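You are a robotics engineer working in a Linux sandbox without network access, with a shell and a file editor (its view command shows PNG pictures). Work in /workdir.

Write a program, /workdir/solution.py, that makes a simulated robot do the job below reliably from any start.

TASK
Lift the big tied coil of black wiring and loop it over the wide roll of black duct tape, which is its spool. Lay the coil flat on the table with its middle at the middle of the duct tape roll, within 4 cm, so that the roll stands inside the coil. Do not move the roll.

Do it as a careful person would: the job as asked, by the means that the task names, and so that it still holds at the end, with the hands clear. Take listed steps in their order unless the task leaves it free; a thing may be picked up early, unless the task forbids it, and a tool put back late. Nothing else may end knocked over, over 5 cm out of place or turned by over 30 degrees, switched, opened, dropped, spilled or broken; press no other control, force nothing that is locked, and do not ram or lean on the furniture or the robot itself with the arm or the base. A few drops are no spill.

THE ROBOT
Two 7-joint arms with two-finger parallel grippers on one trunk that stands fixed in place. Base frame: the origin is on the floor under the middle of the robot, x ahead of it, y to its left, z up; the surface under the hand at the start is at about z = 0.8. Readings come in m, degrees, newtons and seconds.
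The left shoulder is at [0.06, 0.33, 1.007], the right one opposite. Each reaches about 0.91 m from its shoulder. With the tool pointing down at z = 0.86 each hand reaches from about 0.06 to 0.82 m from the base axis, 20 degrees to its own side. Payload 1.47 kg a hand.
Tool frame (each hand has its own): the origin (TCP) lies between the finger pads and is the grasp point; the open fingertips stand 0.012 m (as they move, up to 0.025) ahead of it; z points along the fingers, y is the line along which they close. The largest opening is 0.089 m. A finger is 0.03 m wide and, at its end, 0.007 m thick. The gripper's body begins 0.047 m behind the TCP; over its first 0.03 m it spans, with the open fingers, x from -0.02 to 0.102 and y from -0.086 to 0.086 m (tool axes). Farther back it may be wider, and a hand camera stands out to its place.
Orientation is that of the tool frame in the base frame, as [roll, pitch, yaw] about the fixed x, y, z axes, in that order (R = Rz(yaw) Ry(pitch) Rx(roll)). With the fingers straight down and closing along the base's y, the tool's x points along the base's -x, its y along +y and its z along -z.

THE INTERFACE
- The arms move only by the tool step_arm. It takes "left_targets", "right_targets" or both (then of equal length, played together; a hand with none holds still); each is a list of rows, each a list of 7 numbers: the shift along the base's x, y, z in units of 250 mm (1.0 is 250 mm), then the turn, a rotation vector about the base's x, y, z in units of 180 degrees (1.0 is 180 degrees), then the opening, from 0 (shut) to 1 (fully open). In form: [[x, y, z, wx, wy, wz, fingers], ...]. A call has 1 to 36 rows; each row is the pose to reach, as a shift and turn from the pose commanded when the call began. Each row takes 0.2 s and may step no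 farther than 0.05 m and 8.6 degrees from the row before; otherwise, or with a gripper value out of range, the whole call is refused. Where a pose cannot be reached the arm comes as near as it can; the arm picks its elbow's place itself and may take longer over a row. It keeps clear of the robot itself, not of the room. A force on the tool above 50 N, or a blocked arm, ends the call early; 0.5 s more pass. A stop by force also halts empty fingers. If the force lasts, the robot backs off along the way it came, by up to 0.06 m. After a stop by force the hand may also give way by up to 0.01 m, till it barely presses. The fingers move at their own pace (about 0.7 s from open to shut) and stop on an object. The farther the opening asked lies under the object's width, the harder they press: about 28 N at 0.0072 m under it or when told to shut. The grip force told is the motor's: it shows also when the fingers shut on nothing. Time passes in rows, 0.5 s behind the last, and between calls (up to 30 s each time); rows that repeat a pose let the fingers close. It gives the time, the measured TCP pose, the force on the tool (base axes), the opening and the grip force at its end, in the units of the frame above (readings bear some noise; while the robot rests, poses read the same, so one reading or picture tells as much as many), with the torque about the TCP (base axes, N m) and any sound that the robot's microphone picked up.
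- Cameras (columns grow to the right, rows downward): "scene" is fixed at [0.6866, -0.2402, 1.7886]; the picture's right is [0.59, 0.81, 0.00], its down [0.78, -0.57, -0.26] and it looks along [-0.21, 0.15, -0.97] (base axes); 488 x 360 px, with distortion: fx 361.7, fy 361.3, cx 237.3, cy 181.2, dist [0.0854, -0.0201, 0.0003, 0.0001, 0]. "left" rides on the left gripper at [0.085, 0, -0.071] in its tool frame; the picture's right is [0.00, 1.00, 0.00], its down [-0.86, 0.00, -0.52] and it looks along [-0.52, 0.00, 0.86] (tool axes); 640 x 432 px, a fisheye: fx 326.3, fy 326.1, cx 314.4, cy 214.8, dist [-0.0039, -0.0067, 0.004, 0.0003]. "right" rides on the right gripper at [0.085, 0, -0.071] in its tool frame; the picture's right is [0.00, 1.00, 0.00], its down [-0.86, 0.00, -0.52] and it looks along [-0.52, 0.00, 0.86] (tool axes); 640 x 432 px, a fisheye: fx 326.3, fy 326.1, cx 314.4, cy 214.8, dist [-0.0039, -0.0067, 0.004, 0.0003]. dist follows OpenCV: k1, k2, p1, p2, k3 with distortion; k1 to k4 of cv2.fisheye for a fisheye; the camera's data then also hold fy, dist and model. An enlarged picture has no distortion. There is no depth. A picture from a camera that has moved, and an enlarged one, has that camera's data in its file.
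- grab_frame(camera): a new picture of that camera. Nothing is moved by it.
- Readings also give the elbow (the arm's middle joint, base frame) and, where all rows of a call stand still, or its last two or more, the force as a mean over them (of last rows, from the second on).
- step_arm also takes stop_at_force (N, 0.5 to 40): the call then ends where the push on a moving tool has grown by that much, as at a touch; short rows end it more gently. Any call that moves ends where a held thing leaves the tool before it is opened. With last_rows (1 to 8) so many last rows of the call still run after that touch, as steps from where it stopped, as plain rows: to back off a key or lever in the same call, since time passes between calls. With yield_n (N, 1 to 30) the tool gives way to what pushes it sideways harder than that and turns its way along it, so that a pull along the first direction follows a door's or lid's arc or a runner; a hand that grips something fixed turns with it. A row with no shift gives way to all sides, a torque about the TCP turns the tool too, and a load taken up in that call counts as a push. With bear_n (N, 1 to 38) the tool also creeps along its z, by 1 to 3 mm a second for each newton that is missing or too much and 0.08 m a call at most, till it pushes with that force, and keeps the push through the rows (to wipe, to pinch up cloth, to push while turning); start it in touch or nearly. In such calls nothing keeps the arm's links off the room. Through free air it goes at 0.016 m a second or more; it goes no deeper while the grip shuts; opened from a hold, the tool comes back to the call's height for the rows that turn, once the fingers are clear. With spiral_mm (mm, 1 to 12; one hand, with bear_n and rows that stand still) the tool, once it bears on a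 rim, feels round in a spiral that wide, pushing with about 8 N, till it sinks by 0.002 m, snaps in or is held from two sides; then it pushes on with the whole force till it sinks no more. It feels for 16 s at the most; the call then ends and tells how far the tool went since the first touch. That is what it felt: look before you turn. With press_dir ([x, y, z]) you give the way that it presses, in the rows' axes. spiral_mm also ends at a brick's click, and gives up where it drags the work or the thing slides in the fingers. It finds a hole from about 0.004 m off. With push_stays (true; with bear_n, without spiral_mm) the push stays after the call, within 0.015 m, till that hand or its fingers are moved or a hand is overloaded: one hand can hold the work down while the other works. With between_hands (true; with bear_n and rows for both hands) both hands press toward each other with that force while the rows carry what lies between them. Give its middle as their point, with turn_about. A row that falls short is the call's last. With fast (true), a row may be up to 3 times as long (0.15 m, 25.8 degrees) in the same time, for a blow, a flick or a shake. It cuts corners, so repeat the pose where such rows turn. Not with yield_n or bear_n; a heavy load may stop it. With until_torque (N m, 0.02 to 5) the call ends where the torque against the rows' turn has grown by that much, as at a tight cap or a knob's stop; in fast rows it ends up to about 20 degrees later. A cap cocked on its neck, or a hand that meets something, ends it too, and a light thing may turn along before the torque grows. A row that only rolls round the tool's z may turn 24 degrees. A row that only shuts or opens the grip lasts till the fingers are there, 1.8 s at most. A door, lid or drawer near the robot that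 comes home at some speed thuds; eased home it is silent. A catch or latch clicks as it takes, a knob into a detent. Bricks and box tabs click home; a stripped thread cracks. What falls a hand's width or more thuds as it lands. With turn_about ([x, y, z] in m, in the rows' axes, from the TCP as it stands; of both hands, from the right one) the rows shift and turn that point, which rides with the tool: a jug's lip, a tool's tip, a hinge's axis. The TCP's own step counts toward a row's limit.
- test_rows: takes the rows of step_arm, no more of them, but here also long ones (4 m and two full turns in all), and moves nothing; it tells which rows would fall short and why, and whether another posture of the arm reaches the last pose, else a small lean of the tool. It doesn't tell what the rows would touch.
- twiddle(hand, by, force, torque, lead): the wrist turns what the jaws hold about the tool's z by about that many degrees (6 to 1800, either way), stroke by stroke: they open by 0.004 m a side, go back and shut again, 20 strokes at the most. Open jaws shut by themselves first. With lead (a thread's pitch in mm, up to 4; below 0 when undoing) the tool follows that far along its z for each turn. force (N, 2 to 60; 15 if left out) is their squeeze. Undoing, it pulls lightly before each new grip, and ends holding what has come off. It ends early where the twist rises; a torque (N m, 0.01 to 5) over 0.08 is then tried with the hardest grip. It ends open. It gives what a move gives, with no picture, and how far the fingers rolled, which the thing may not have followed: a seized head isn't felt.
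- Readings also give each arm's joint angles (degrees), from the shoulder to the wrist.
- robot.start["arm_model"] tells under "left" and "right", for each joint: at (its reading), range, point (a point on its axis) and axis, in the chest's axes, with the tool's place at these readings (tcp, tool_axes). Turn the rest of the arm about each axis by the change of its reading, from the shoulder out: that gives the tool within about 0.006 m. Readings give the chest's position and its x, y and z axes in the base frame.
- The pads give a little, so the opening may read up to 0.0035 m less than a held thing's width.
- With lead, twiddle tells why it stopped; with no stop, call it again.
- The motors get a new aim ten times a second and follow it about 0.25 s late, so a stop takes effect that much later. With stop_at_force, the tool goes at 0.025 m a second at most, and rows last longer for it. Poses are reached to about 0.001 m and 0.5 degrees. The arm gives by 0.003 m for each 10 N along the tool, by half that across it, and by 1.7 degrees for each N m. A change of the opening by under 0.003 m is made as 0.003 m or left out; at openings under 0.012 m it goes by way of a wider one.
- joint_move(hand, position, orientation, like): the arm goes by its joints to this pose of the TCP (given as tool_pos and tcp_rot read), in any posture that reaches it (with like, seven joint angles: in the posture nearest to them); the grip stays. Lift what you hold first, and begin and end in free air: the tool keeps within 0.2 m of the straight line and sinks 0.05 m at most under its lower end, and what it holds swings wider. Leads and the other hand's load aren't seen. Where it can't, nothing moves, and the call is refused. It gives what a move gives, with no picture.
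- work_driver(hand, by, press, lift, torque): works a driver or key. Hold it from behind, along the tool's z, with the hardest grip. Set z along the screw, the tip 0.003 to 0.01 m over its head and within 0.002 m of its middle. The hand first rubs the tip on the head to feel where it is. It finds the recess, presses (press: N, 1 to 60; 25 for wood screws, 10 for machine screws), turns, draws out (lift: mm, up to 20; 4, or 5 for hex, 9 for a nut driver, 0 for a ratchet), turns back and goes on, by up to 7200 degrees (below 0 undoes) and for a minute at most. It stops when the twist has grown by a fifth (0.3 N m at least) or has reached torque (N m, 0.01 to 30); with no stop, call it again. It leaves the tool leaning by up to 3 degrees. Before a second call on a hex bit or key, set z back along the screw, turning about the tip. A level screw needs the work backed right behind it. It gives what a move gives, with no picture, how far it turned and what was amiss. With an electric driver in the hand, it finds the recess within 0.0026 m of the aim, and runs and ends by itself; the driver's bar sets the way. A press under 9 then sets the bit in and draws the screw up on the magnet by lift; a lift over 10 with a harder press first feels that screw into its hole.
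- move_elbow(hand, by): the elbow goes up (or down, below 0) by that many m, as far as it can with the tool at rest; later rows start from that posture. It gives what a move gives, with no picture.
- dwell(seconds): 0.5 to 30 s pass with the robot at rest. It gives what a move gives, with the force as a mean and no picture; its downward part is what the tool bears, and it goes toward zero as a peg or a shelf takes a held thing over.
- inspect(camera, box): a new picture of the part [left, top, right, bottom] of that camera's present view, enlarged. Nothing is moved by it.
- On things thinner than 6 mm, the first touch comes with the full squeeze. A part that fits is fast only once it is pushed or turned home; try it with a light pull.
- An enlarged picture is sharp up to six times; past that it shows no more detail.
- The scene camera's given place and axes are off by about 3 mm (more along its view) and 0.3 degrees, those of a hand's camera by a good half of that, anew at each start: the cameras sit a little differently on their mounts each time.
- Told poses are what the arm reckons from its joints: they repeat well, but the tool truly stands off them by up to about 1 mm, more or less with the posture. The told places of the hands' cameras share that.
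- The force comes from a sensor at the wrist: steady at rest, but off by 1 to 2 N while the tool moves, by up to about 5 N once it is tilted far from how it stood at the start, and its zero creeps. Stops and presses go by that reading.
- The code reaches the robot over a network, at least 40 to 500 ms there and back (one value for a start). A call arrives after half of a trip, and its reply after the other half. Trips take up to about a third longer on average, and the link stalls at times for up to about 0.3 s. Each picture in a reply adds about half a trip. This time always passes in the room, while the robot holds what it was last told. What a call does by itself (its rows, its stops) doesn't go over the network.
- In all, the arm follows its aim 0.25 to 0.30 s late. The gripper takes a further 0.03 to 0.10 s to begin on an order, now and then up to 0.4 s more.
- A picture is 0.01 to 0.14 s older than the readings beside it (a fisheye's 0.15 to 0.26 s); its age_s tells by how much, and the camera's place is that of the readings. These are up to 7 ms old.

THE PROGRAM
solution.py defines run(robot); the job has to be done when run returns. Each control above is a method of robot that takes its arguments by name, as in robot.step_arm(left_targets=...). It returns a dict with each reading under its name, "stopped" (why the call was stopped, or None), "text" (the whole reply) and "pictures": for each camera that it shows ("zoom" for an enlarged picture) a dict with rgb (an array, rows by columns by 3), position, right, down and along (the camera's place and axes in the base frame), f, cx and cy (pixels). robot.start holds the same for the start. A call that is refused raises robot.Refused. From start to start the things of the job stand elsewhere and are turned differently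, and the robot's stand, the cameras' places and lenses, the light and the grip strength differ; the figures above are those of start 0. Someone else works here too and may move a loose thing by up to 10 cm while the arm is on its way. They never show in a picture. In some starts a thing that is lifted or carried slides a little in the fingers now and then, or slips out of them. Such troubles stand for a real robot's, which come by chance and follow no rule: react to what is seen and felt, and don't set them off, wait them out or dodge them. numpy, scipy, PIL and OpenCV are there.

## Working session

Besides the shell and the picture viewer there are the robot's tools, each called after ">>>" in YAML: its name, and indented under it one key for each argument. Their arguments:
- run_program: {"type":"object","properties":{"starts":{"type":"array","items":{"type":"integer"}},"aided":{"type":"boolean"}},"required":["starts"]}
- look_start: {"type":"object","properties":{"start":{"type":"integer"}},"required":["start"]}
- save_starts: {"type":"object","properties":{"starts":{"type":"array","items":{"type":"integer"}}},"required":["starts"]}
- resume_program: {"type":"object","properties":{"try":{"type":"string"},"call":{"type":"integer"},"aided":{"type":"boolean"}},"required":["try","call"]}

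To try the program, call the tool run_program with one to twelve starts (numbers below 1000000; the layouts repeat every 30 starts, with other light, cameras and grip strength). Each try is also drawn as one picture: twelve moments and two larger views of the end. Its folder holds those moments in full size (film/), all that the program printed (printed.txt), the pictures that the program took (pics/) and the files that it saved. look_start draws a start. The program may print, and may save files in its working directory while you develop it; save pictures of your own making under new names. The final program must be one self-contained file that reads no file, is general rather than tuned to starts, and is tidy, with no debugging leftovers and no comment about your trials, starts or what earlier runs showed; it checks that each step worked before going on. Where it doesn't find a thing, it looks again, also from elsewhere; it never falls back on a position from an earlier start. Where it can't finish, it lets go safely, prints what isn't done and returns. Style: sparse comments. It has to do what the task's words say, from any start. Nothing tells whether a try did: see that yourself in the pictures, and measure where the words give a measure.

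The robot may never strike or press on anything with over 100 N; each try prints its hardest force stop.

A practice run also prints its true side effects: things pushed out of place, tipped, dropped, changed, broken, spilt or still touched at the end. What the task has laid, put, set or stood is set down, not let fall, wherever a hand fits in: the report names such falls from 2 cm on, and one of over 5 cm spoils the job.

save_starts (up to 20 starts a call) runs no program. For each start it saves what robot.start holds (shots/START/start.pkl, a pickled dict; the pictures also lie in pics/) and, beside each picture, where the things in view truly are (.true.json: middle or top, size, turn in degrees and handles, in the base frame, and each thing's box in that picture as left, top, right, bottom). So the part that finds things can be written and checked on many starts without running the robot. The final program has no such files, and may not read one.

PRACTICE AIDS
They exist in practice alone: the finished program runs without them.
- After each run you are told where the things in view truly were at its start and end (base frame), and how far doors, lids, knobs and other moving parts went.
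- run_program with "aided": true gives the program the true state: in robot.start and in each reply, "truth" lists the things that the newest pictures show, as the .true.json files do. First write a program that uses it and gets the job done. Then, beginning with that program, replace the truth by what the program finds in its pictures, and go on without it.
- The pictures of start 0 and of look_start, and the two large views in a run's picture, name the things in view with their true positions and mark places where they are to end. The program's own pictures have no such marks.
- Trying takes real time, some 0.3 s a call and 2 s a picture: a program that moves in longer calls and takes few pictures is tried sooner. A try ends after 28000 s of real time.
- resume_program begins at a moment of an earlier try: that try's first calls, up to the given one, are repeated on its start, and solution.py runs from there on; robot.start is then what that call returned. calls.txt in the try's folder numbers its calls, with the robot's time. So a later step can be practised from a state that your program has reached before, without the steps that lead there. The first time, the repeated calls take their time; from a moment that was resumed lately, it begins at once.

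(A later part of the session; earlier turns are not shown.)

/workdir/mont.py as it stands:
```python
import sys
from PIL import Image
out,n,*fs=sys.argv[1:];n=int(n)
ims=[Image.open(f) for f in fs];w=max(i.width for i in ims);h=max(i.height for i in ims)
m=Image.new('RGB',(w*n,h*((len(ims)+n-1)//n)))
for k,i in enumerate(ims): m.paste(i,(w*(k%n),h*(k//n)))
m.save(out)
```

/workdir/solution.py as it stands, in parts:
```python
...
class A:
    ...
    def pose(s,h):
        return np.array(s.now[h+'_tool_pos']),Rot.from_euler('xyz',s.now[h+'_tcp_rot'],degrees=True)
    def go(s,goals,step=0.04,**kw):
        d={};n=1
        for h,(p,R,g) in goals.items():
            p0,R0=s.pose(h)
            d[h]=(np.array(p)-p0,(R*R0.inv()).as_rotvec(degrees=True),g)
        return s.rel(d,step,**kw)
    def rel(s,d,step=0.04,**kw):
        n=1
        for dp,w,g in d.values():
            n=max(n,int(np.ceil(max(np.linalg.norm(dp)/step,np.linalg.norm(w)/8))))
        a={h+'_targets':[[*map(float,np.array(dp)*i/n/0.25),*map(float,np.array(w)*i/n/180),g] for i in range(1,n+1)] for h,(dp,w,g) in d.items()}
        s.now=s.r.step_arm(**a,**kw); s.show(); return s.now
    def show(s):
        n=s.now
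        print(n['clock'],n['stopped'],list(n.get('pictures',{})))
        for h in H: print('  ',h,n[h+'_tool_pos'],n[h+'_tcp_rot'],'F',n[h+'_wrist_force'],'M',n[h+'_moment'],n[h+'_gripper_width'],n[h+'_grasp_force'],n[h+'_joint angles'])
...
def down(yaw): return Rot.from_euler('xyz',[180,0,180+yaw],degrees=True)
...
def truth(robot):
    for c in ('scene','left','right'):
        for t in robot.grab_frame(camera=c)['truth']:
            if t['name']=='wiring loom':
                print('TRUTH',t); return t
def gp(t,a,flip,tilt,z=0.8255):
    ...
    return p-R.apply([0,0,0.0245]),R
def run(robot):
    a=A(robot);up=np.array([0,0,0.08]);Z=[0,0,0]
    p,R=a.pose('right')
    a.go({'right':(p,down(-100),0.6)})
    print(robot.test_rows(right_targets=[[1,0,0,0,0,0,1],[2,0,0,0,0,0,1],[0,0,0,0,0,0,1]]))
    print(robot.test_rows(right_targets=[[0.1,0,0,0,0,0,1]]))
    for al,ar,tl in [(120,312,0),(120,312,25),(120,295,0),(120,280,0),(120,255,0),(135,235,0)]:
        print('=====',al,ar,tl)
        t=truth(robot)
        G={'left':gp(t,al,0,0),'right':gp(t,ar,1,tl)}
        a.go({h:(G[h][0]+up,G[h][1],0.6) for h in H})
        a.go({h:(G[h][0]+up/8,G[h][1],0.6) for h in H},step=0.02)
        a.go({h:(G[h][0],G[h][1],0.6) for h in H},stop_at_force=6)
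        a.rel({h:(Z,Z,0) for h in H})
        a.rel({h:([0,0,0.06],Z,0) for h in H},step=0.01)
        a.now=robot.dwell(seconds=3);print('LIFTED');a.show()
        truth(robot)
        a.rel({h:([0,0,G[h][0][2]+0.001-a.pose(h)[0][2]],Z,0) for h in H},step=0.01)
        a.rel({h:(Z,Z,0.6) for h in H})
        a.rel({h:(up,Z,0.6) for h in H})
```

```bash
cd /workdir; f=runs/005_start5/printed.txt; sed -n '6,140p' $f | sed -E 's/ \[[^][]*\]$//' | cut -c1-135 | awk '/=====/{n=0} {n++} n<=1||(n>=9&&n<=17)'
```

```text
===== 120 312 0
12.4 None
   left [0.5521, 0.07, 0.8259] [-179.8, -0.3, -142.7] F [0.0, -0.3, 0.0] M [0.04, 0.0, 0.01] 0.0527 0.1
   right [0.7202, -0.1646, 0.8257] [-179.9, 0.1, 40.8] F [-0.1, -0.7, 0.0] M [0.06, 0.0, 0.0] 0.0527 0.0
13.9 None
   left [0.5516, 0.0687, 0.826] [-179.8, -0.3, -143.8] F [-2.0, -2.1, 2.1] M [-0.06, 0.01, -0.61] 0.0267 27.4
   right [0.7191, -0.1614, 0.8258] [-179.8, 0.3, 41.4] F [-1.1, 2.8, 0.1] M [-0.08, 0.01, 0.27] 0.0251 27.8
16.0 None
   left [0.5509, 0.0687, 0.8835] [-180.0, -0.4, -144.0] F [0.8, -3.3, -4.4] M [-0.12, -0.01, -0.84] 0.0257 28.5
   right [0.719, -0.1615, 0.8825] [-179.7, 0.4, 41.5] F [-0.6, 3.4, -3.5] M [0.19, 0.13, 0.4] 0.0251 27.5
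===== 120 312 25
33.2 None
   left [0.5525, 0.0696, 0.8251] [-179.9, -0.1, -143.0] F [0.0, 0.1, 0.1] M [0.01, 0.01, -0.01] 0.0527 0.2
   right [0.7138, -0.1702, 0.8282] [-179.9, -24.6, 41.0] F [-0.4, -0.2, 0.2] M [0.05, -0.06, 0.04] 0.0536 0.0
34.8 None
   left [0.5517, 0.0679, 0.8255] [-179.8, 0.0, -144.2] F [0.5, -3.1, 0.0] M [0.0, 0.13, -0.61] 0.0264 28.0
   right [0.7128, -0.1678, 0.8293] [180.0, -24.8, 41.5] F [-1.1, 2.2, 3.1] M [0.33, 0.25, 0.3] 0.0257 28.2
36.9 None
   left [0.5506, 0.0678, 0.8817] [179.8, -0.3, -144.4] F [-0.6, -3.0, -4.4] M [-0.01, 0.12, -0.66] 0.0264 28.2
   right [0.7121, -0.1679, 0.8837] [-179.6, -24.5, 41.3] F [1.0, 2.7, -3.6] M [0.15, 0.02, 0.04] 0.0257 27.9
===== 120 295 0
52.7 None
   left [0.5489, 0.0679, 0.8255] [-179.9, 0.4, -141.4] F [0.1, -0.2, 0.1] M [0.04, 0.01, 0.01] 0.0539 0.0
   right [0.6879, -0.1865, 0.8256] [-180.0, -0.3, 27.0] F [-0.1, 0.0, 0.1] M [-0.01, 0.0, 0.01] 0.0527 0.0
54.3 None
   left [0.5487, 0.0668, 0.8254] [-179.8, 0.3, -142.8] F [-3.0, -0.3, 1.0] M [-0.09, -0.04, -0.54] 0.0267 27.5
   right [0.6879, -0.1845, 0.826] [-179.6, 0.0, 27.2] F [-0.7, 2.8, 0.0] M [-0.06, -0.02, -0.03] 0.0313 28.0
56.3 stopped in row 6 (right hand): the held thing left the tool; the commanded pose is now the measured one
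   left [0.5495, 0.0683, 0.8847] [179.4, 0.2, -141.8] F [0.8, -1.0, -5.4] M [0.2, 0.27, -0.03] 0.0251 27.4
   right [0.6883, -0.1873, 0.8853] [-180.0, 0.1, 26.8] F [-0.3, 0.0, 0.0] M [-0.01, -0.03, 0.0] 0.0 22.0
===== 120 280 0
71.6 None
   left [0.5496, 0.0699, 0.8253] [179.9, -0.2, -138.6] F [0.1, 0.0, 0.0] M [0.02, 0.01, 0.01] 0.0536 0.1
   right [0.6666, -0.1907, 0.8251] [-179.9, 0.0, 10.4] F [-0.1, 0.0, 0.1] M [0.0, -0.01, 0.01] 0.0536 0.2
73.2 None
   left [0.549, 0.0686, 0.8257] [-180.0, -0.2, -139.6] F [-0.9, -1.8, 0.5] M [-0.01, 0.11, -0.55] 0.0273 28.0
   right [0.6668, -0.1903, 0.8249] [179.7, 0.2, 10.5] F [0.9, 0.9, 0.2] M [0.02, -0.03, 0.12] 0.036 27.7
75.3 stopped in row 6 (right hand): the held thing left the tool; the commanded pose is now the measured one
   left [0.5498, 0.0701, 0.8818] [179.2, -0.4, -138.8] F [-0.1, -0.1, -5.3] M [0.16, 0.34, -0.14] 0.0251 27.8
   right [0.6668, -0.191, 0.8809] [179.7, 0.2, 10.4] F [0.0, 0.0, 0.0] M [-0.01, 0.0, 0.0] 0.0 17.0
===== 120 255 0
92.1 None
   left [0.5489, 0.0708, 0.8257] [179.9, -0.2, -135.7] F [0.2, -0.3, 0.0] M [0.05, 0.03, -0.01] 0.0536 0.1
   right [0.6201, -0.1774, 0.8251] [179.9, 0.0, -20.3] F [0.1, 0.0, 0.1] M [0.0, 0.01, 0.01] 0.0527 0.0
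```

```bash
cd /workdir; python3 - <<'E'
s=open('solution.py').read()
s=s[:s.index('def run(')]
open('base_probe2.py','w').write(s)
s+='''
def run(robot):
    a=A(robot);up=np.array([0,0,0.06]);Z=[0,0,0]
    p,R=a.pose('right')
    a.go({'right':(p,down(-100),0.6)})
    for al,ar,tl in [(120,295,0),(120,318,10),(120,305,10),(128,312,10),(138,318,10),(114,305,10),(120,280,0),(120,312,35),(120,312,10)]:
        print('=====',al,ar,tl)
        t=truth(robot)
        G={'left':gp(t,al,0,0),'right':gp(t,ar,1,tl)}
        a.go({h:(G[h][0]+up,G[h][1],0.6) for h in H})
        a.go({h:(G[h][0],G[h][1],0.6) for h in H},stop_at_force=6)
        a.rel({h:(Z,Z,0) for h in H})
        a.rel({h:([0,0,0.08],Z,0) for h in H},step=0.005)
        a.now=robot.dwell(seconds=6);print('LIFTED');a.show()
        truth(robot)
        g={h:0 if a.now[h+'_gripper_width']>0.01 else 0.8 for h in H}
        a.rel({h:([0,0,(g[h]==0)*(G[h][0][2]+0.001-a.pose(h)[0][2])],Z,g[h]) for h in H},step=0.01)
        a.rel({h:(Z,Z,0.6) for h in H})
        a.rel({h:(up,Z,0.6) for h in H})
'''
open('solution.py','w').write(s)
E
```

```text
(no output)
```

>>> run_program:
  starts: [35,4]
  aided: true

```text
start 35: the program ran to its end; ended at 215 s after 91 calls; force stops 0; side effects: none; picture: runs/006_start35/film.png
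truly, at the start (base frame, m): wiring loom middle [0.65, -0.045, 0.818], turned -90.0 degrees; table edge strip top [0.32, -0.4, 0.8], turned -90.0 degrees; duct tape middle [0.384, -0.005, 0.824], turned -90.0 degrees; clip jaw lever middle [0.585, -0.26, 0.804], turned to -0.0 degrees (shut 0.0, open 26.0); crocodile clip middle [0.585, -0.273, 0.804], turned -90.0 degrees; clip jaw lever middle [0.619, -0.254, 0.804], turned to -0.0 degrees (shut 0.0, open 26.0); crocodile clip middle [0.626, -0.263, 0.804], turned -90.0 degrees; A15 big round plug middle [0.644, -0.286, 0.809], turned 5.0 degrees; A14 big round plug middle [0.67, -0.289, 0.809], turned -1.0 degrees; two-clip lead middle [0.604, -0.373, 0.802]; two-clip lead middle [0.611, -0.375, 0.803]
truly, at the end (base frame, m): wiring loom middle [0.669, -0.041, 0.818], turned -85.0 degrees; table edge strip top [0.32, -0.4, 0.8], turned -90.0 degrees; A11 pale grey plug middle [0.747, -0.279, 0.807], turned 29.0 degrees; A12 grey plug middle [0.718, -0.293, 0.807], turned 20.0 degrees; A10 orange-sealed plug middle [0.77, -0.285, 0.806], turned 21.0 degrees; A14 big round plug middle [0.67, -0.289, 0.809], turned -1.0 degrees; sensor lead housing middle [0.693, -0.304, 0.807], turned -4.0 degrees; clip jaw lever middle [0.619, -0.254, 0.804], turned to -0.0 degrees (shut 0.0, open 26.0); A15 big round plug middle [0.644, -0.286, 0.809], turned 5.0 degrees; A09 pale grey plug middle [0.829, -0.298, 0.807], turned 18.0 degrees; crocodile clip middle [0.626, -0.263, 0.804], turned -90.0 degrees; dust cap middle [0.911, -0.111, 0.809], turned -84.0 degrees; dust cap middle [0.922, -0.136, 0.808], turned -93.0 degrees; A08 grey and violet plug middle [0.87, -0.295, 0.807], turned -8.0 degrees; duct tape middle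 [0.384, -0.005, 0.824], turned -90.0 degrees; clip jaw lever middle [0.585, -0.26, 0.804], turned to -0.0 degrees (shut 0.0, open 26.0)
truly, parts that move: clip jaw lever turns from 0 (shut) to 26 (open) degrees: -0 at the start, -0 to -0 on the way, -0 at the end; clip jaw lever turns from 0 (shut) to 26 (open) degrees: -0 at the start, -0 to -0 on the way, -0 at the end; clip jaw lever turns from 0 (shut) to 26 (open) degrees: -0 at the start, -0 to -0 on the way, -0 at the end
79.8, -10.0, 45.4] F [0.3, 0.0, 0.3] M [-0.03, 0.02, 0.0] 0.0536 0.1 [11.9, 46.0, 1.1, 65.5, 5.0, 60.1, -35.0]
196.0 None []
   left [0.562, 0.0666, 0.8257] [179.9, -0.5, -138.6] F [0.2, -0.1, 0.3] M [0.01, 0.03, 0.0] 0.0532 0.0 [43.8, 29.3, -18.5, 103.1, 12.3, 49.8, -119.2]
   right [0.7433, -0.1575, 0.8273] [179.8, -10.1, 45.5] F [0.1, 0.3, 0.3] M [-0.05, 0.0, 0.0] 0.0536 0.1 [11.7, 49.1, 1.6, 70.2, 5.2, 52.2, -35.6]
197.4 None []
   left [0.561, 0.0652, 0.8258] [179.9, -0.2, -139.8] F [-2.8, -1.4, -0.1] M [0.0, -0.42, -0.64] 0.0269 27.9 [45.5, 29.4, -20.2, 103.3, 13.0, 49.7, -120.5]
   right [0.7433, -0.1559, 0.8286] [-179.9, -10.3, 45.6] F [0.8, 2.4, 2.7] M [-0.03, 0.37, 0.09] 0.0257 28.2 [11.6, 49.2, 1.8, 69.9, 5.4, 52.5, -35.9]
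201.5 None []
   left [0.5612, 0.0653, 0.903] [180.0, -0.6, -140.0] F [-0.6, -2.9, -4.7] M [0.03, -0.08, -0.81] 0.0269 27.4 [45.2, 23.1, -20.5, 98.9, 9.8, 59.9, -118.7]
   right [0.7431, -0.1562, 0.9048] [-179.6, -10.2, 45.6] F [0.9, 2.6, -3.1] M [0.12, 0.24, 0.17] 0.0257 28.6 [11.4, 45.1, 2.0, 64.1, 5.0, 62.6, -35.0]
LIFTED
208.3 None []
   left [0.5613, 0.0652, 0.903] [180.0, -0.7, -140.0] F [-1.1, -3.1, -3.9] M [-0.06, 0.07, -0.9] 0.0269 28.3 [45.1, 23.1, -20.4, 98.8, 9.9, 60.0, -118.8]
   right [0.7432, -0.1563, 0.9056] [-179.6, -10.3, 45.6] F [1.3, 3.2, -4.1] M [-0.01, -0.06, 0.04] 0.0257 28.3 [11.3, 45.0, 2.0, 64.2, 5.0, 62.4, -35.0]
TRUTH {'name': 'wiring loom', 'centre': [0.669, -0.041, 0.895], 'size': [0.347, 0.329, 0.038], 'yaw': -85.0, 'tilt': 0, 'foot_top_z': [0.875, 0.915]}
211.0 None []
   left [0.5612, 0.0654, 0.8266] [-179.9, -0.7, -140.1] F [-1.1, -3.0, -4.0] M [-0.04, 0.08, -0.85] 0.0269 27.8 [45.0, 29.4, -19.8, 103.2, 13.5, 49.9, -121.4]
   right [0.7431, -0.1565, 0.829] [-179.6, -10.4, 45.6] F [1.1, 2.9, -3.0] M [0.1, -0.02, 0.13] 0.0257 28.0 [11.1, 49.1, 2.4, 69.9, 5.1, 52.6, -35.9]
213.3 None []
   left [0.5614, 0.0648, 0.8258] [-179.8, -0.6, -140.9] F [0.1, -0.1, -0.1] M [0.01, 0.03, 0.0] 0.0529 0.1 [44.9, 29.4, -19.6, 103.3, 13.3, 49.7, -122.0]
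   right [0.7436, -0.1563, 0.8287] [-179.7, -10.4, 45.7] F [0.2, 0.2, 0.1] M [-0.04, 0.0, 0.0] 0.0529 0.0 [11.1, 49.2, 2.5, 69.8, 5.1, 52.5, -36.0]
214.7 None []
   left [0.5624, 0.0667, 0.8899] [-179.7, -0.1, -138.4] F [-0.4, -0.2, 0.0] M [0.03, -0.04, 0.0] 0.0529 0.1 [45.5, 23.9, -20.8, 100.3, 10.1, 57.4, -117.4]
   right [0.7434, -0.1574, 0.8905] [-180.0, -10.1, 45.3] F [0.2, 0.0, 0.5] M [-0.02, 0.01, 0.01] 0.0529 0.0 [11.3, 45.5, 2.2, 65.9, 4.5, 60.2, -34.5]

start 4: the program ran to its end; ended at 193 s after 91 calls; force stops 0; side effects: none; picture: runs/006_start4/film.png
truly, at the start (base frame, m): wiring loom middle [0.65, 0.006, 0.818], turned -90.0 degrees; table edge strip top [0.32, -0.35, 0.8], turned -90.0 degrees; duct tape middle [0.411, 0.093, 0.824], turned -90.0 degrees; clip jaw lever middle [0.585, -0.21, 0.804], turned to -0.0 degrees (shut 0.0, open 26.0); crocodile clip middle [0.585, -0.223, 0.804], turned -90.0 degrees; clip jaw lever middle [0.62, -0.204, 0.804], turned to -0.0 degrees (shut 0.0, open 26.0); crocodile clip middle [0.626, -0.213, 0.804], turned -90.0 degrees; A15 big round plug middle [0.644, -0.236, 0.809], turned 5.0 degrees; A14 big round plug middle [0.67, -0.239, 0.809], turned -1.0 degrees; two-clip lead middle [0.604, -0.323, 0.802]; two-clip lead middle [0.611, -0.325, 0.803]; sensor lead housing middle [0.693, -0.254, 0.807], turned -4.0 degrees; A15 unit injector lead middle [0.645, -0.328, 0.804]; A12 grey plug middle [0.718, -0.242, 0.807], turned 20.0 degrees; A14 unit pump lead middle [0.677, -0.328, 0.804]; A11 pale grey plug middle [0.747, -0.229, 0.807], turned 29.0 degrees
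truly, at the end (base frame, m): wiring loom middle [0.663, 0.014, 0.818], turned -83.0 degrees; table edge strip top [0.32, -0.35, 0.8], turned -90.0 degrees; A11 pale grey plug middle [0.747, -0.229, 0.807], turned 29.0 degrees; duct tape middle [0.411, 0.093, 0.824], turned -90.0 degrees; A12 grey plug middle [0.718, -0.242, 0.807], turned 20.0 degrees; A10 orange-sealed plug middle [0.77, -0.235, 0.806], turned 21.0 degrees; A14 big round plug middle [0.67, -0.239, 0.809], turned -1.0 degrees; sensor lead housing middle [0.693, -0.254, 0.807], turned -4.0 degrees; clip jaw lever middle [0.62, -0.204, 0.804], turned to -0.0 degrees (shut 0.0, open 26.0); A15 big round plug middle [0.644, -0.236, 0.809], turned 5.0 degrees; crocodile clip middle [0.626, -0.213, 0.804], turned -90.0 degrees; A09 pale grey plug middle [0.829, -0.248, 0.807], turned 18.0 degrees; dust cap middle [0.911, -0.061, 0.809], turned -84.0 degrees; dust cap middle [0.922, -0.086, 0.808], turned -93.0 degrees; A08 grey and violet plug middle [0.87, -0.244, 0.807], turned -8.0 degrees; clip jaw lever middle [0.585, -0.21, 0.804], turned to -0.0 degrees (shut 0.0, open 26.0)
truly, parts that move: clip jaw lever turns from 0 (shut) to 26 (open) degrees: -0 at the start, -0 to -0 on the way, -0 at the end; clip jaw lever turns from 0 (shut) to 26 (open) degrees: -0 at the start, -0 to -0 on the way, -0 at the end
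 0.4, 0.6] M [-0.05, -0.03, -0.01] 0.0536 0.0 [29.3, 52.6, -23.2, 57.2, 26.0, 65.7, -40.4]
176.3 None []
   left [0.5544, 0.1178, 0.8246] [179.9, -0.2, -136.8] F [0.5, 0.3, -0.1] M [-0.05, 0.07, -0.01] 0.0532 0.2 [41.9, 24.6, -20.3, 110.9, 11.7, 46.6, -121.6]
   right [0.744, -0.1003, 0.8276] [-179.8, -10.2, 47.0] F [-0.1, 0.3, 0.8] M [-0.04, 0.0, -0.01] 0.0536 0.0 [29.2, 55.6, -21.5, 61.5, 26.9, 58.4, -42.0]
177.6 None []
   left [0.5538, 0.116, 0.8252] [179.9, 0.0, -138.3] F [1.2, -1.3, 0.9] M [-0.15, 0.39, -0.82] 0.026 28.2 [42.0, 24.5, -20.1, 111.0, 11.2, 46.5, -122.5]
   right [0.7435, -0.0989, 0.8277] [179.9, -10.3, 47.7] F [0.7, 2.4, 0.4] M [0.09, -0.17, 0.22] 0.0252 27.9 [29.4, 55.4, -21.4, 61.9, 26.7, 58.0, -42.4]
181.4 None []
   left [0.553, 0.1162, 0.9022] [179.9, 0.0, -138.3] F [1.2, -2.9, -4.2] M [-0.12, -0.21, -0.74] 0.026 28.0 [44.1, 17.7, -22.8, 106.9, 8.0, 57.1, -120.4]
   right [0.7424, -0.0986, 0.9033] [179.9, -10.0, 47.7] F [-1.8, 4.0, -3.7] M [-0.12, 0.06, 0.3] 0.0252 28.2 [28.5, 51.5, -21.8, 55.9, 24.0, 67.4, -39.8]
LIFTED
187.9 None []
   left [0.553, 0.1159, 0.9026] [179.9, 0.0, -138.4] F [0.5, -2.7, -3.6] M [-0.22, 0.1, -0.87] 0.026 28.4 [44.1, 17.7, -22.7, 106.8, 8.0, 57.2, -120.5]
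   right [0.7425, -0.0988, 0.9037] [180.0, -10.1, 47.7] F [-1.1, 3.8, -4.2] M [-0.13, -0.32, 0.26] 0.0252 28.1 [28.4, 51.5, -21.7, 55.8, 24.1, 67.6, -39.9]
TRUTH {'name': 'wiring loom', 'centre': [0.663, 0.014, 0.894], 'size': [0.347, 0.329, 0.038], 'yaw': -83.0, 'tilt': 0, 'foot_top_z': [0.874, 0.914]}
190.2 None []
   left [0.5531, 0.1154, 0.8275] [179.9, 0.0, -138.5] F [1.3, -3.0, -2.7] M [-0.15, 0.1, -0.82] 0.026 28.2 [41.9, 24.2, -19.9, 111.0, 11.0, 46.7, -122.5]
   right [0.7431, -0.0992, 0.8289] [179.9, -10.0, 47.8] F [-1.2, 3.4, -4.0] M [-0.15, -0.28, 0.36] 0.0252 27.8 [30.0, 55.6, -22.6, 61.5, 27.6, 58.8, -42.9]
192.3 None []
   left [0.5525, 0.1153, 0.827] [179.9, 0.0, -139.7] F [0.1, 0.5, -0.4] M [-0.06, 0.01, -0.01] 0.0532 0.1 [41.7, 24.1, -19.6, 111.1, 10.9, 46.7, -123.6]
   right [0.7435, -0.0991, 0.8278] [-179.9, -10.2, 48.0] F [0.0, 0.6, 0.6] M [-0.1, 0.0, -0.01] 0.0536 0.0 [29.7, 55.7, -22.3, 61.4, 27.7, 58.8, -43.2]
193.4 None []
   left [0.5541, 0.1183, 0.8885] [179.9, 0.0, -136.9] F [0.1, 0.7, -0.1] M [-0.09, -0.01, -0.01] 0.0532 0.0 [42.0, 18.5, -20.7, 107.9, 7.9, 55.0, -119.2]
   right [0.7435, -0.1008, 0.892] [-179.9, -10.1, 47.0] F [-0.4, 0.2, -0.1] M [-0.02, -0.05, -0.01] 0.0536 0.0 [29.0, 52.2, -22.9, 56.9, 25.5, 66.2, -40.2]
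```

```bash
cd /workdir; for d in $(ls -d runs/*|tail -2); do f=$d/printed.txt; echo $d; awk '/LIFTED/{n=0} {n++} /=====|stopped in/||(n>=3&&n<=5&&NR>6)' $f | sed -E "s/ \[[^][]*\]$//; s/'size.*'yaw/'yaw/; s/'name': 'wiring loom', //; s/(left|right) \[[^]]*\] \[[^]]*\]/\1/" | cut -c1-90; done
```

```text
runs/006_start35
===== 120 295 0
   left F [-2.3, -2.7, -3.5] M [0.03, 0.6, -0.55] 0.026 28.0
   right F [2.1, 2.8, -4.0] M [-0.28, -0.53, -0.42] 0.0313 27.8
TRUTH {'centre': [0.651, -0.046, 0.896], 'yaw': -90.0, 'tilt': 1, 'foot_top_z': [0.873, 0.
===== 120 318 10
40.7 stopped in row 12 (right hand): the held thing left the tool; the commanded pose is n
   left F [-0.5, 0.8, -3.1] M [-0.12, 0.01, 0.01] 0.0245 28.0
   right F [0.1, 0.2, 0.1] M [-0.02, 0.0, 0.0] 0.0 22.5
TRUTH {'centre': [0.658, -0.035, 0.843], 'yaw': -86.0, 'tilt': 10, 'foot_top_z': [0.783, 0
===== 120 305 10
   left F [0.2, -3.6, -5.0] M [0.05, 0.25, -0.52] 0.026 27.9
   right F [0.2, 3.3, -2.6] M [0.13, 0.04, -0.05] 0.0269 27.9
TRUTH {'centre': [0.66, -0.037, 0.896], 'yaw': -85.0, 'tilt': 0, 'foot_top_z': [0.876, 0.9
===== 128 312 10
   left F [0.6, -1.7, -4.5] M [0.11, 0.4, -0.44] 0.0272 28.2
   right F [-0.6, 1.5, -3.1] M [-0.1, -0.23, 0.3] 0.0248 28.2
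TRUTH {'centre': [0.662, -0.038, 0.894], 'yaw': -85.0, 'tilt': 1, 'foot_top_z': [0.871, 0.
===== 138 318 10
   left F [2.5, -0.9, -5.4] M [0.03, 0.23, -0.18] 0.0275 28.1
   right F [-2.2, 0.7, -2.3] M [0.09, 0.2, 0.44] 0.0245 27.7
TRUTH {'centre': [0.665, -0.04, 0.896], 'yaw': -85.0, 'tilt': 1, 'foot_top_z': [0.875, 0.9
===== 114 305 10
128.6 stopped in row 2 (left hand): the force on the tool changed by as much as was asked;
131.1 stopped in row 3 (right hand): the held thing left the tool; the commanded pose is n
   left F [0.2, -0.2, -0.1] M [0.03, 0.03, 0.01] 0.0 21.7
   right F [0.1, 0.1, 0.1] M [-0.02, -0.01, 0.0] 0.0 19.9
TRUTH {'centre': [0.665, -0.039, 0.818], 'yaw': -85.0, 'tilt': 0, 'foot_top_z': [0.799, 0.
===== 120 280 0
153.7 stopped in row 10 (left hand): the held thing left the tool; the commanded pose is n
   left F [0.2, -0.4, -0.3] M [0.06, 0.05, 0.0] 0.0 22.6
   right F [-0.3, -1.6, -2.5] M [0.23, 0.0, 0.15] 0.0352 26.0
TRUTH {'centre': [0.669, -0.037, 0.841], 'yaw': -87.0, 'tilt': 9, 'foot_top_z': [0.788, 0.
===== 120 312 35
   left F [-1.6, -3.7, -4.1] M [-0.09, 0.03, -0.82] 0.0257 27.6
   right F [1.7, 4.2, -3.7] M [0.01, -0.01, -0.19] 0.0252 28.1
TRUTH {'centre': [0.668, -0.041, 0.893], 'yaw': -86.0, 'tilt': 1, 'foot_top_z': [0.871, 0.
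===== 120 312 10
   left F [-1.1, -3.1, -3.9] M [-0.06, 0.07, -0.9] 0.0269 28.3
   right F [1.3, 3.2, -4.1] M [-0.01, -0.06, 0.04] 0.0257 28.3
TRUTH {'centre': [0.669, -0.041, 0.895], 'yaw': -85.0, 'tilt': 0, 'foot_top_z': [0.875, 0.
runs/006_start4
===== 120 295 0
   left F [-2.5, -1.9, -4.7] M [-0.02, 0.21, -0.76] 0.0268 28.1
   right F [2.1, 2.0, -3.8] M [0.08, -0.03, -0.03] 0.0312 27.2
TRUTH {'centre': [0.65, 0.007, 0.895], 'yaw': -89.0, 'tilt': 1, 'foot_top_z': [0.87, 0.92]
===== 120 318 10
   left F [0.1, -2.2, -3.6] M [-0.11, -0.2, -0.82] 0.0264 27.9
   right F [-0.2, 2.8, -4.6] M [-0.05, 0.07, 0.38] 0.0236 28.4
TRUTH {'centre': [0.654, 0.008, 0.897], 'yaw': -88.0, 'tilt': 1, 'foot_top_z': [0.875, 0.9
===== 120 305 10
   left F [-2.2, -2.1, -5.1] M [-0.07, -0.14, -0.74] 0.026 27.5
   right F [1.8, 2.7, -2.4] M [0.21, 0.34, -0.08] 0.0268 27.8
TRUTH {'centre': [0.653, 0.009, 0.896], 'yaw': -87.0, 'tilt': 1, 'foot_top_z': [0.873, 0.9
===== 128 312 10
   left F [-0.5, 1.4, -4.5] M [-0.08, -0.03, -0.55] 0.0272 27.8
   right F [0.1, -1.2, -3.1] M [0.1, 0.14, 0.77] 0.0252 27.7
TRUTH {'centre': [0.655, 0.008, 0.898], 'yaw': -87.0, 'tilt': 0, 'foot_top_z': [0.878, 0.9
===== 138 318 10
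   left F [0.3, 0.0, -4.8] M [-0.11, 0.08, -0.69] 0.0276 28.1
   right F [-0.7, 0.8, -3.0] M [0.0, 0.08, 0.65] 0.0248 28.5
TRUTH {'centre': [0.658, 0.006, 0.898], 'yaw': -87.0, 'tilt': 0, 'foot_top_z': [0.879, 0.9
===== 114 305 10
115.9 stopped in row 2 (left hand): the force on the tool changed by as much as was asked;
   left F [-0.2, 0.7, -0.1] M [-0.1, -0.04, -0.01] 0.0 22.7
   right F [-0.2, 0.5, 0.1] M [-0.06, -0.04, -0.01] 0.0 22.1
TRUTH {'centre': [0.658, 0.007, 0.818], 'yaw': -87.0, 'tilt': 0, 'foot_top_z': [0.799, 0.8
===== 120 280 0
139.3 stopped in row 7 (right hand): the held thing left the tool; the commanded pose is n
   left F [-0.2, 0.6, -0.3] M [-0.08, -0.04, -0.01] 0.0 19.4
   right F [-0.4, 0.0, -0.2] M [0.0, -0.06, -0.01] 0.0 22.7
TRUTH {'centre': [0.664, 0.015, 0.818], 'yaw': -84.0, 'tilt': 0, 'foot_top_z': [0.799, 0.8
===== 120 312 35
   left F [-1.3, -2.7, -4.5] M [-0.08, 0.04, -0.78] 0.0272 28.0
   right F [1.0, 3.6, -2.1] M [-0.03, 0.08, -0.05] 0.0256 27.9
TRUTH {'centre': [0.663, 0.015, 0.894], 'yaw': -83.0, 'tilt': 0, 'foot_top_z': [0.874, 0.9
===== 120 312 10
   left F [0.5, -2.7, -3.6] M [-0.22, 0.1, -0.87] 0.026 28.4
   right F [-1.1, 3.8, -4.2] M [-0.13, -0.32, 0.26] 0.0252 28.1
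TRUTH {'centre': [0.663, 0.014, 0.894], 'yaw': -83.0, 'tilt': 0, 'foot_top_z': [0.874, 0.9
```

```bash
cd /workdir; cat base_probe2.py - > solution.py <<'E'
def run(robot):
    a=A(robot);Z=[0,0,0]
    a.show=lambda:None
    t=[t for t in robot.start['truth'] if t['name']=='wiring loom'][0]
    c=np.array(t['centre'])+[-0.024,-0.014,-0.018]
    sc=robot.start['pictures']['scene'];d=c-sc['position'];z=d@sc['along']
    u,v=sc['f']*(d@sc['right'])/z+sc['cx'],sc['f']*(d@sc['down'])/z+sc['cy'];r=sc['f']*0.2/z
    robot.inspect(camera='scene',box=[int(u-r),int(v-r),int(u+r),int(min(v+r,360))])
    a.go({'right':(np.array([0.45,-0.3,1.05]),down(-100),1),'left':(np.array([0.45,0.3,1.05]),down(100),1)})
    for dx,dy,z,yaw,tl in [(0,0.17,0.3,150,20),(0,0.15,0.2,120,10),(0.05,0.14,0.15,180,20),(-0.08,0.14,0.12,210,10),(-0.12,0.15,0.14,160,35),(0.0,0.16,0.12,250,0),(0.0,0.26,0.2,250,0)]:
        a.go({'left':(c+[dx,dy,z],down(yaw)*Rot.from_euler('y',tl,degrees=True),1),'right':(c+[dx,-dy,z],down(-yaw)*Rot.from_euler('y',tl,degrees=True),1)})
        a.now=robot.dwell(seconds=0.5)
        for h in H: robot.grab_frame(camera=h)
    a.rel({'left':([0.3,0,0],Z,1)});print(a.now['text'][:330])
    a.rel({'left':([-0.3,0,0],Z,1)});print(a.now['text'][:100],c)
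E
```

```text
(no output)
```

>>> run_program:
  starts: [4,5,16]
  aided: true

```text
start 4: the program ran to its end; ended at 30 s after 32 calls; force stops 0; side effects: none; picture: runs/007_start4/film.png
truly, at the start (base frame, m): wiring loom middle [0.65, 0.006, 0.818], turned -90.0 degrees; table edge strip top [0.32, -0.35, 0.8], turned -90.0 degrees; duct tape middle [0.411, 0.093, 0.824], turned -90.0 degrees; clip jaw lever middle [0.585, -0.21, 0.804], turned to -0.0 degrees (shut 0.0, open 26.0); crocodile clip middle [0.585, -0.223, 0.804], turned -90.0 degrees; clip jaw lever middle [0.62, -0.204, 0.804], turned to -0.0 degrees (shut 0.0, open 26.0); crocodile clip middle [0.626, -0.213, 0.804], turned -90.0 degrees; A15 big round plug middle [0.644, -0.236, 0.809], turned 5.0 degrees; A14 big round plug middle [0.67, -0.239, 0.809], turned -1.0 degrees; two-clip lead middle [0.604, -0.323, 0.802]; two-clip lead middle [0.611, -0.325, 0.803]; sensor lead housing middle [0.693, -0.254, 0.807], turned -4.0 degrees; A15 unit injector lead middle [0.645, -0.328, 0.804]; A12 grey plug middle [0.718, -0.242, 0.807], turned 20.0 degrees; A14 unit pump lead middle [0.677, -0.328, 0.804]; A11 pale grey plug middle [0.747, -0.229, 0.807], turned 29.0 degrees
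truly, at the end (base frame, m): wiring loom middle [0.65, 0.006, 0.818], turned -90.0 degrees; table edge strip top [0.32, -0.35, 0.8], turned -90.0 degrees; A15 big round plug middle [0.644, -0.236, 0.809], turned 5.0 degrees; A14 big round plug middle [0.67, -0.239, 0.809], turned -1.0 degrees; crocodile clip middle [0.626, -0.213, 0.804], turned -90.0 degrees; crocodile clip middle [0.585, -0.223, 0.804], turned -90.0 degrees; sensor lead housing middle [0.693, -0.254, 0.807], turned -4.0 degrees; clip jaw lever middle [0.62, -0.204, 0.804], turned to -0.0 degrees (shut 0.0, open 26.0); two-clip lead middle [0.611, -0.325, 0.803]; A15 unit injector lead middle [0.645, -0.328, 0.804]; two-clip lead middle [0.604, -0.323, 0.802]; clip jaw lever middle [0.585, -0.21, 0.804], turned to -0.0 degrees (shut 0.0, open 26.0); A14 unit pump lead middle [0.677, -0.328, 0.804]; A12 grey plug middle [0.718, -0.242, 0.807], turned 20.0 degrees; sensor lead middle [0.689, -0.349, 0.804]; A11 pale grey plug middle [0.747, -0.229, 0.807], turned 29.0 degrees
truly, parts that move: clip jaw lever turns from 0 (shut) to 26 (open) degrees: -0 at the start, -0 to -0 on the way, -0 at the end; clip jaw lever turns from 0 (shut) to 26 (open) degrees: -0 at the start, -0 to -0 on the way, -0 at the end
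clock: 28.0
left_tool_pos: [0.7338, 0.252, 1.0007]
left_tcp_rot: [179.8, -0.4, 70.0]
left_wrist_force: [-0.2, -0.2, 0.1]
left_moment: [0.02, -0.03, -0.01]
left_gripper_width: 0.0888
left_grasp_force: 0.0
left_joint angles: [15.4, 56.4, -32.2, 29.6, 26.3, 97.4, 70.0]
left_elbow: [0.3259, 0.2859, 1.1321]
left hand out of reach, ap
clock: 30.3
left_tool_pos: [0.4334, 0.2523, 0.9998]
left_tcp_rot: [179.6, -0.4, 70.0]
left_wrist_for [ 0.626 -0.008  0.8  ]

start 5: the program ran to its end; ended at 42 s after 32 calls; force stops 0; side effects: none; picture: runs/007_start5/film.png
truly, at the start (base frame, m): wiring loom middle [0.65, -0.045, 0.818], turned -90.0 degrees; table edge strip top [0.32, -0.4, 0.8], turned -90.0 degrees; duct tape middle [0.384, -0.005, 0.824], turned -90.0 degrees; clip jaw lever middle [0.585, -0.26, 0.804], turned to -0.0 degrees (shut 0.0, open 26.0); crocodile clip middle [0.585, -0.273, 0.804], turned -90.0 degrees; clip jaw lever middle [0.619, -0.254, 0.804], turned to -0.0 degrees (shut 0.0, open 26.0); crocodile clip middle [0.626, -0.263, 0.804], turned -90.0 degrees; A15 big round plug middle [0.644, -0.286, 0.809], turned 5.0 degrees; A14 big round plug middle [0.67, -0.289, 0.809], turned -1.0 degrees; two-clip lead middle [0.604, -0.373, 0.802]; two-clip lead middle [0.611, -0.375, 0.803]
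truly, at the end (base frame, m): wiring loom middle [0.65, -0.045, 0.818], turned -90.0 degrees; table edge strip top [0.32, -0.4, 0.8], turned -90.0 degrees; A15 big round plug middle [0.644, -0.286, 0.809], turned 5.0 degrees; A14 big round plug middle [0.67, -0.289, 0.809], turned -1.0 degrees; crocodile clip middle [0.626, -0.263, 0.804], turned -90.0 degrees; crocodile clip middle [0.585, -0.273, 0.804], turned -90.0 degrees; sensor lead housing middle [0.693, -0.304, 0.807], turned -4.0 degrees; two-clip lead middle [0.611, -0.375, 0.803]; A15 unit injector lead middle [0.645, -0.379, 0.804]; clip jaw lever middle [0.619, -0.254, 0.804], turned to -0.0 degrees (shut 0.0, open 26.0); two-clip lead middle [0.604, -0.373, 0.802]; clip jaw lever middle [0.585, -0.26, 0.804], turned to -0.0 degrees (shut 0.0, open 26.0); A14 unit pump lead middle [0.677, -0.378, 0.804]; A12 grey plug middle [0.718, -0.293, 0.807], turned 20.0 degrees; sensor lead middle [0.688, -0.399, 0.804]; A11 pale grey plug middle [0.747, -0.279, 0.807], turned 29.0 degrees
truly, parts that move: clip jaw lever turns from 0 (shut) to 26 (open) degrees: -0 at the start, -0 to -0 on the way, -0 at the end; clip jaw lever turns from 0 (shut) to 26 (open) degrees: -0 at the start, -0 to -0 on the way, -0 at the end
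clock: 38.7
left_tool_pos: [0.726, 0.2008, 0.9995]
left_tcp_rot: [-179.9, -0.1, 69.9]
left_wrist_force: [0.2, -0.1, 0.2]
left_moment: [0.04, 0.03, 0.0]
left_gripper_width: 0.0887
left_grasp_force: 0.1
left_joint angles: [16.8, 58.1, -25.6, 24.9, 21.6, 99.1, 76.1]
left_elbow: [0.329, 0.2719, 1.122]
left hand out of reach, approac
clock: 41.6
left_tool_pos: [0.4256, 0.2011, 0.9993]
left_tcp_rot: [180.0, -0.1, 69.9]
left_wrist_for [ 0.626 -0.059  0.8  ]

start 16: the program ran to its end; ended at 30 s after 32 calls; force stops 0; side effects: none; picture: runs/007_start16/film.png
truly, at the start (base frame, m): wiring loom middle [0.65, 0.006, 0.818], turned -90.0 degrees; table edge strip top [0.32, -0.35, 0.8], turned -90.0 degrees; duct tape middle [0.378, 0.115, 0.824], turned -90.0 degrees; clip jaw lever middle [0.585, -0.21, 0.804], turned to -0.0 degrees (shut 0.0, open 26.0); crocodile clip middle [0.585, -0.223, 0.804], turned -90.0 degrees; clip jaw lever middle [0.62, -0.204, 0.804], turned to -0.0 degrees (shut 0.0, open 26.0); kit tray middle [0.64, 0.42, 0.817], turned -90.0 degrees; crocodile clip middle [0.626, -0.213, 0.804], turned -90.0 degrees; A15 big round plug middle [0.644, -0.236, 0.809], turned 5.0 degrees
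truly, at the end (base frame, m): wiring loom middle [0.65, 0.006, 0.818], turned -90.0 degrees; table edge strip top [0.32, -0.35, 0.8], turned -90.0 degrees; A15 big round plug middle [0.644, -0.236, 0.809], turned 5.0 degrees; A14 big round plug middle [0.67, -0.239, 0.809], turned -1.0 degrees; crocodile clip middle [0.626, -0.213, 0.804], turned -90.0 degrees; crocodile clip middle [0.585, -0.223, 0.804], turned -90.0 degrees; sensor lead housing middle [0.693, -0.254, 0.807], turned -4.0 degrees; two-clip lead middle [0.611, -0.325, 0.803]; clip jaw lever middle [0.62, -0.204, 0.804], turned to -0.0 degrees (shut 0.0, open 26.0); A15 unit injector lead middle [0.645, -0.328, 0.804]; two-clip lead middle [0.604, -0.323, 0.802]; clip jaw lever middle [0.585, -0.21, 0.804], turned to -0.0 degrees (shut 0.0, open 26.0); A14 unit pump lead middle [0.677, -0.328, 0.804]; A12 grey plug middle [0.718, -0.242, 0.807], turned 20.0 degrees; sensor lead middle [0.689, -0.349, 0.804]; duct tape middle [0.378, 0.115, 0.824], turned -90.0 degrees
truly, parts that move: clip jaw lever turns from 0 (shut) to 26 (open) degrees: -0 at the start, -0 to -0 on the way, -0 at the end; clip jaw lever turns from 0 (shut) to 26 (open) degrees: -0 at the start, -0 to -0 on the way, -0 at the end
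clock: 27.0
left_tool_pos: [0.7335, 0.252, 0.9996]
left_tcp_rot: [-179.9, -0.3, 69.9]
left_wrist_force: [-0.1, 0.2, -0.6]
left_moment: [-0.03, -0.03, -0.01]
left_gripper_width: 0.0889
left_grasp_force: 0.1
left_joint angles: [16.1, 60.8, -47.0, 23.9, 40.4, 101.8, 68.3]
left_elbow: [0.3331, 0.291, 1.1191]
left hand out of reach, 
clock: 29.5
left_tool_pos: [0.4339, 0.2528, 0.9995]
left_tcp_rot: [-180.0, -0.2, 69.9]
left_wrist_fo [ 0.626 -0.008  0.8  ]
```

```bash
cd /workdir; cd runs/007_start4/pics; ls *.png; python3 /workdir/mont.py /workdir/pics/a.png 3 $(ls *left.png | sed -n '2p;3p;5p') $(ls *right.png | sed -n '2p;4p;7p')
```

```text
000_left.png
000_right.png
000_scene.png
001_zoom.png
006_left.png
007_right.png
010_left.png
011_right.png
015_left.png
016_right.png
019_left.png
020_right.png
024_left.png
025_right.png
029_left.png
030_right.png
033_left.png
034_right.png
```

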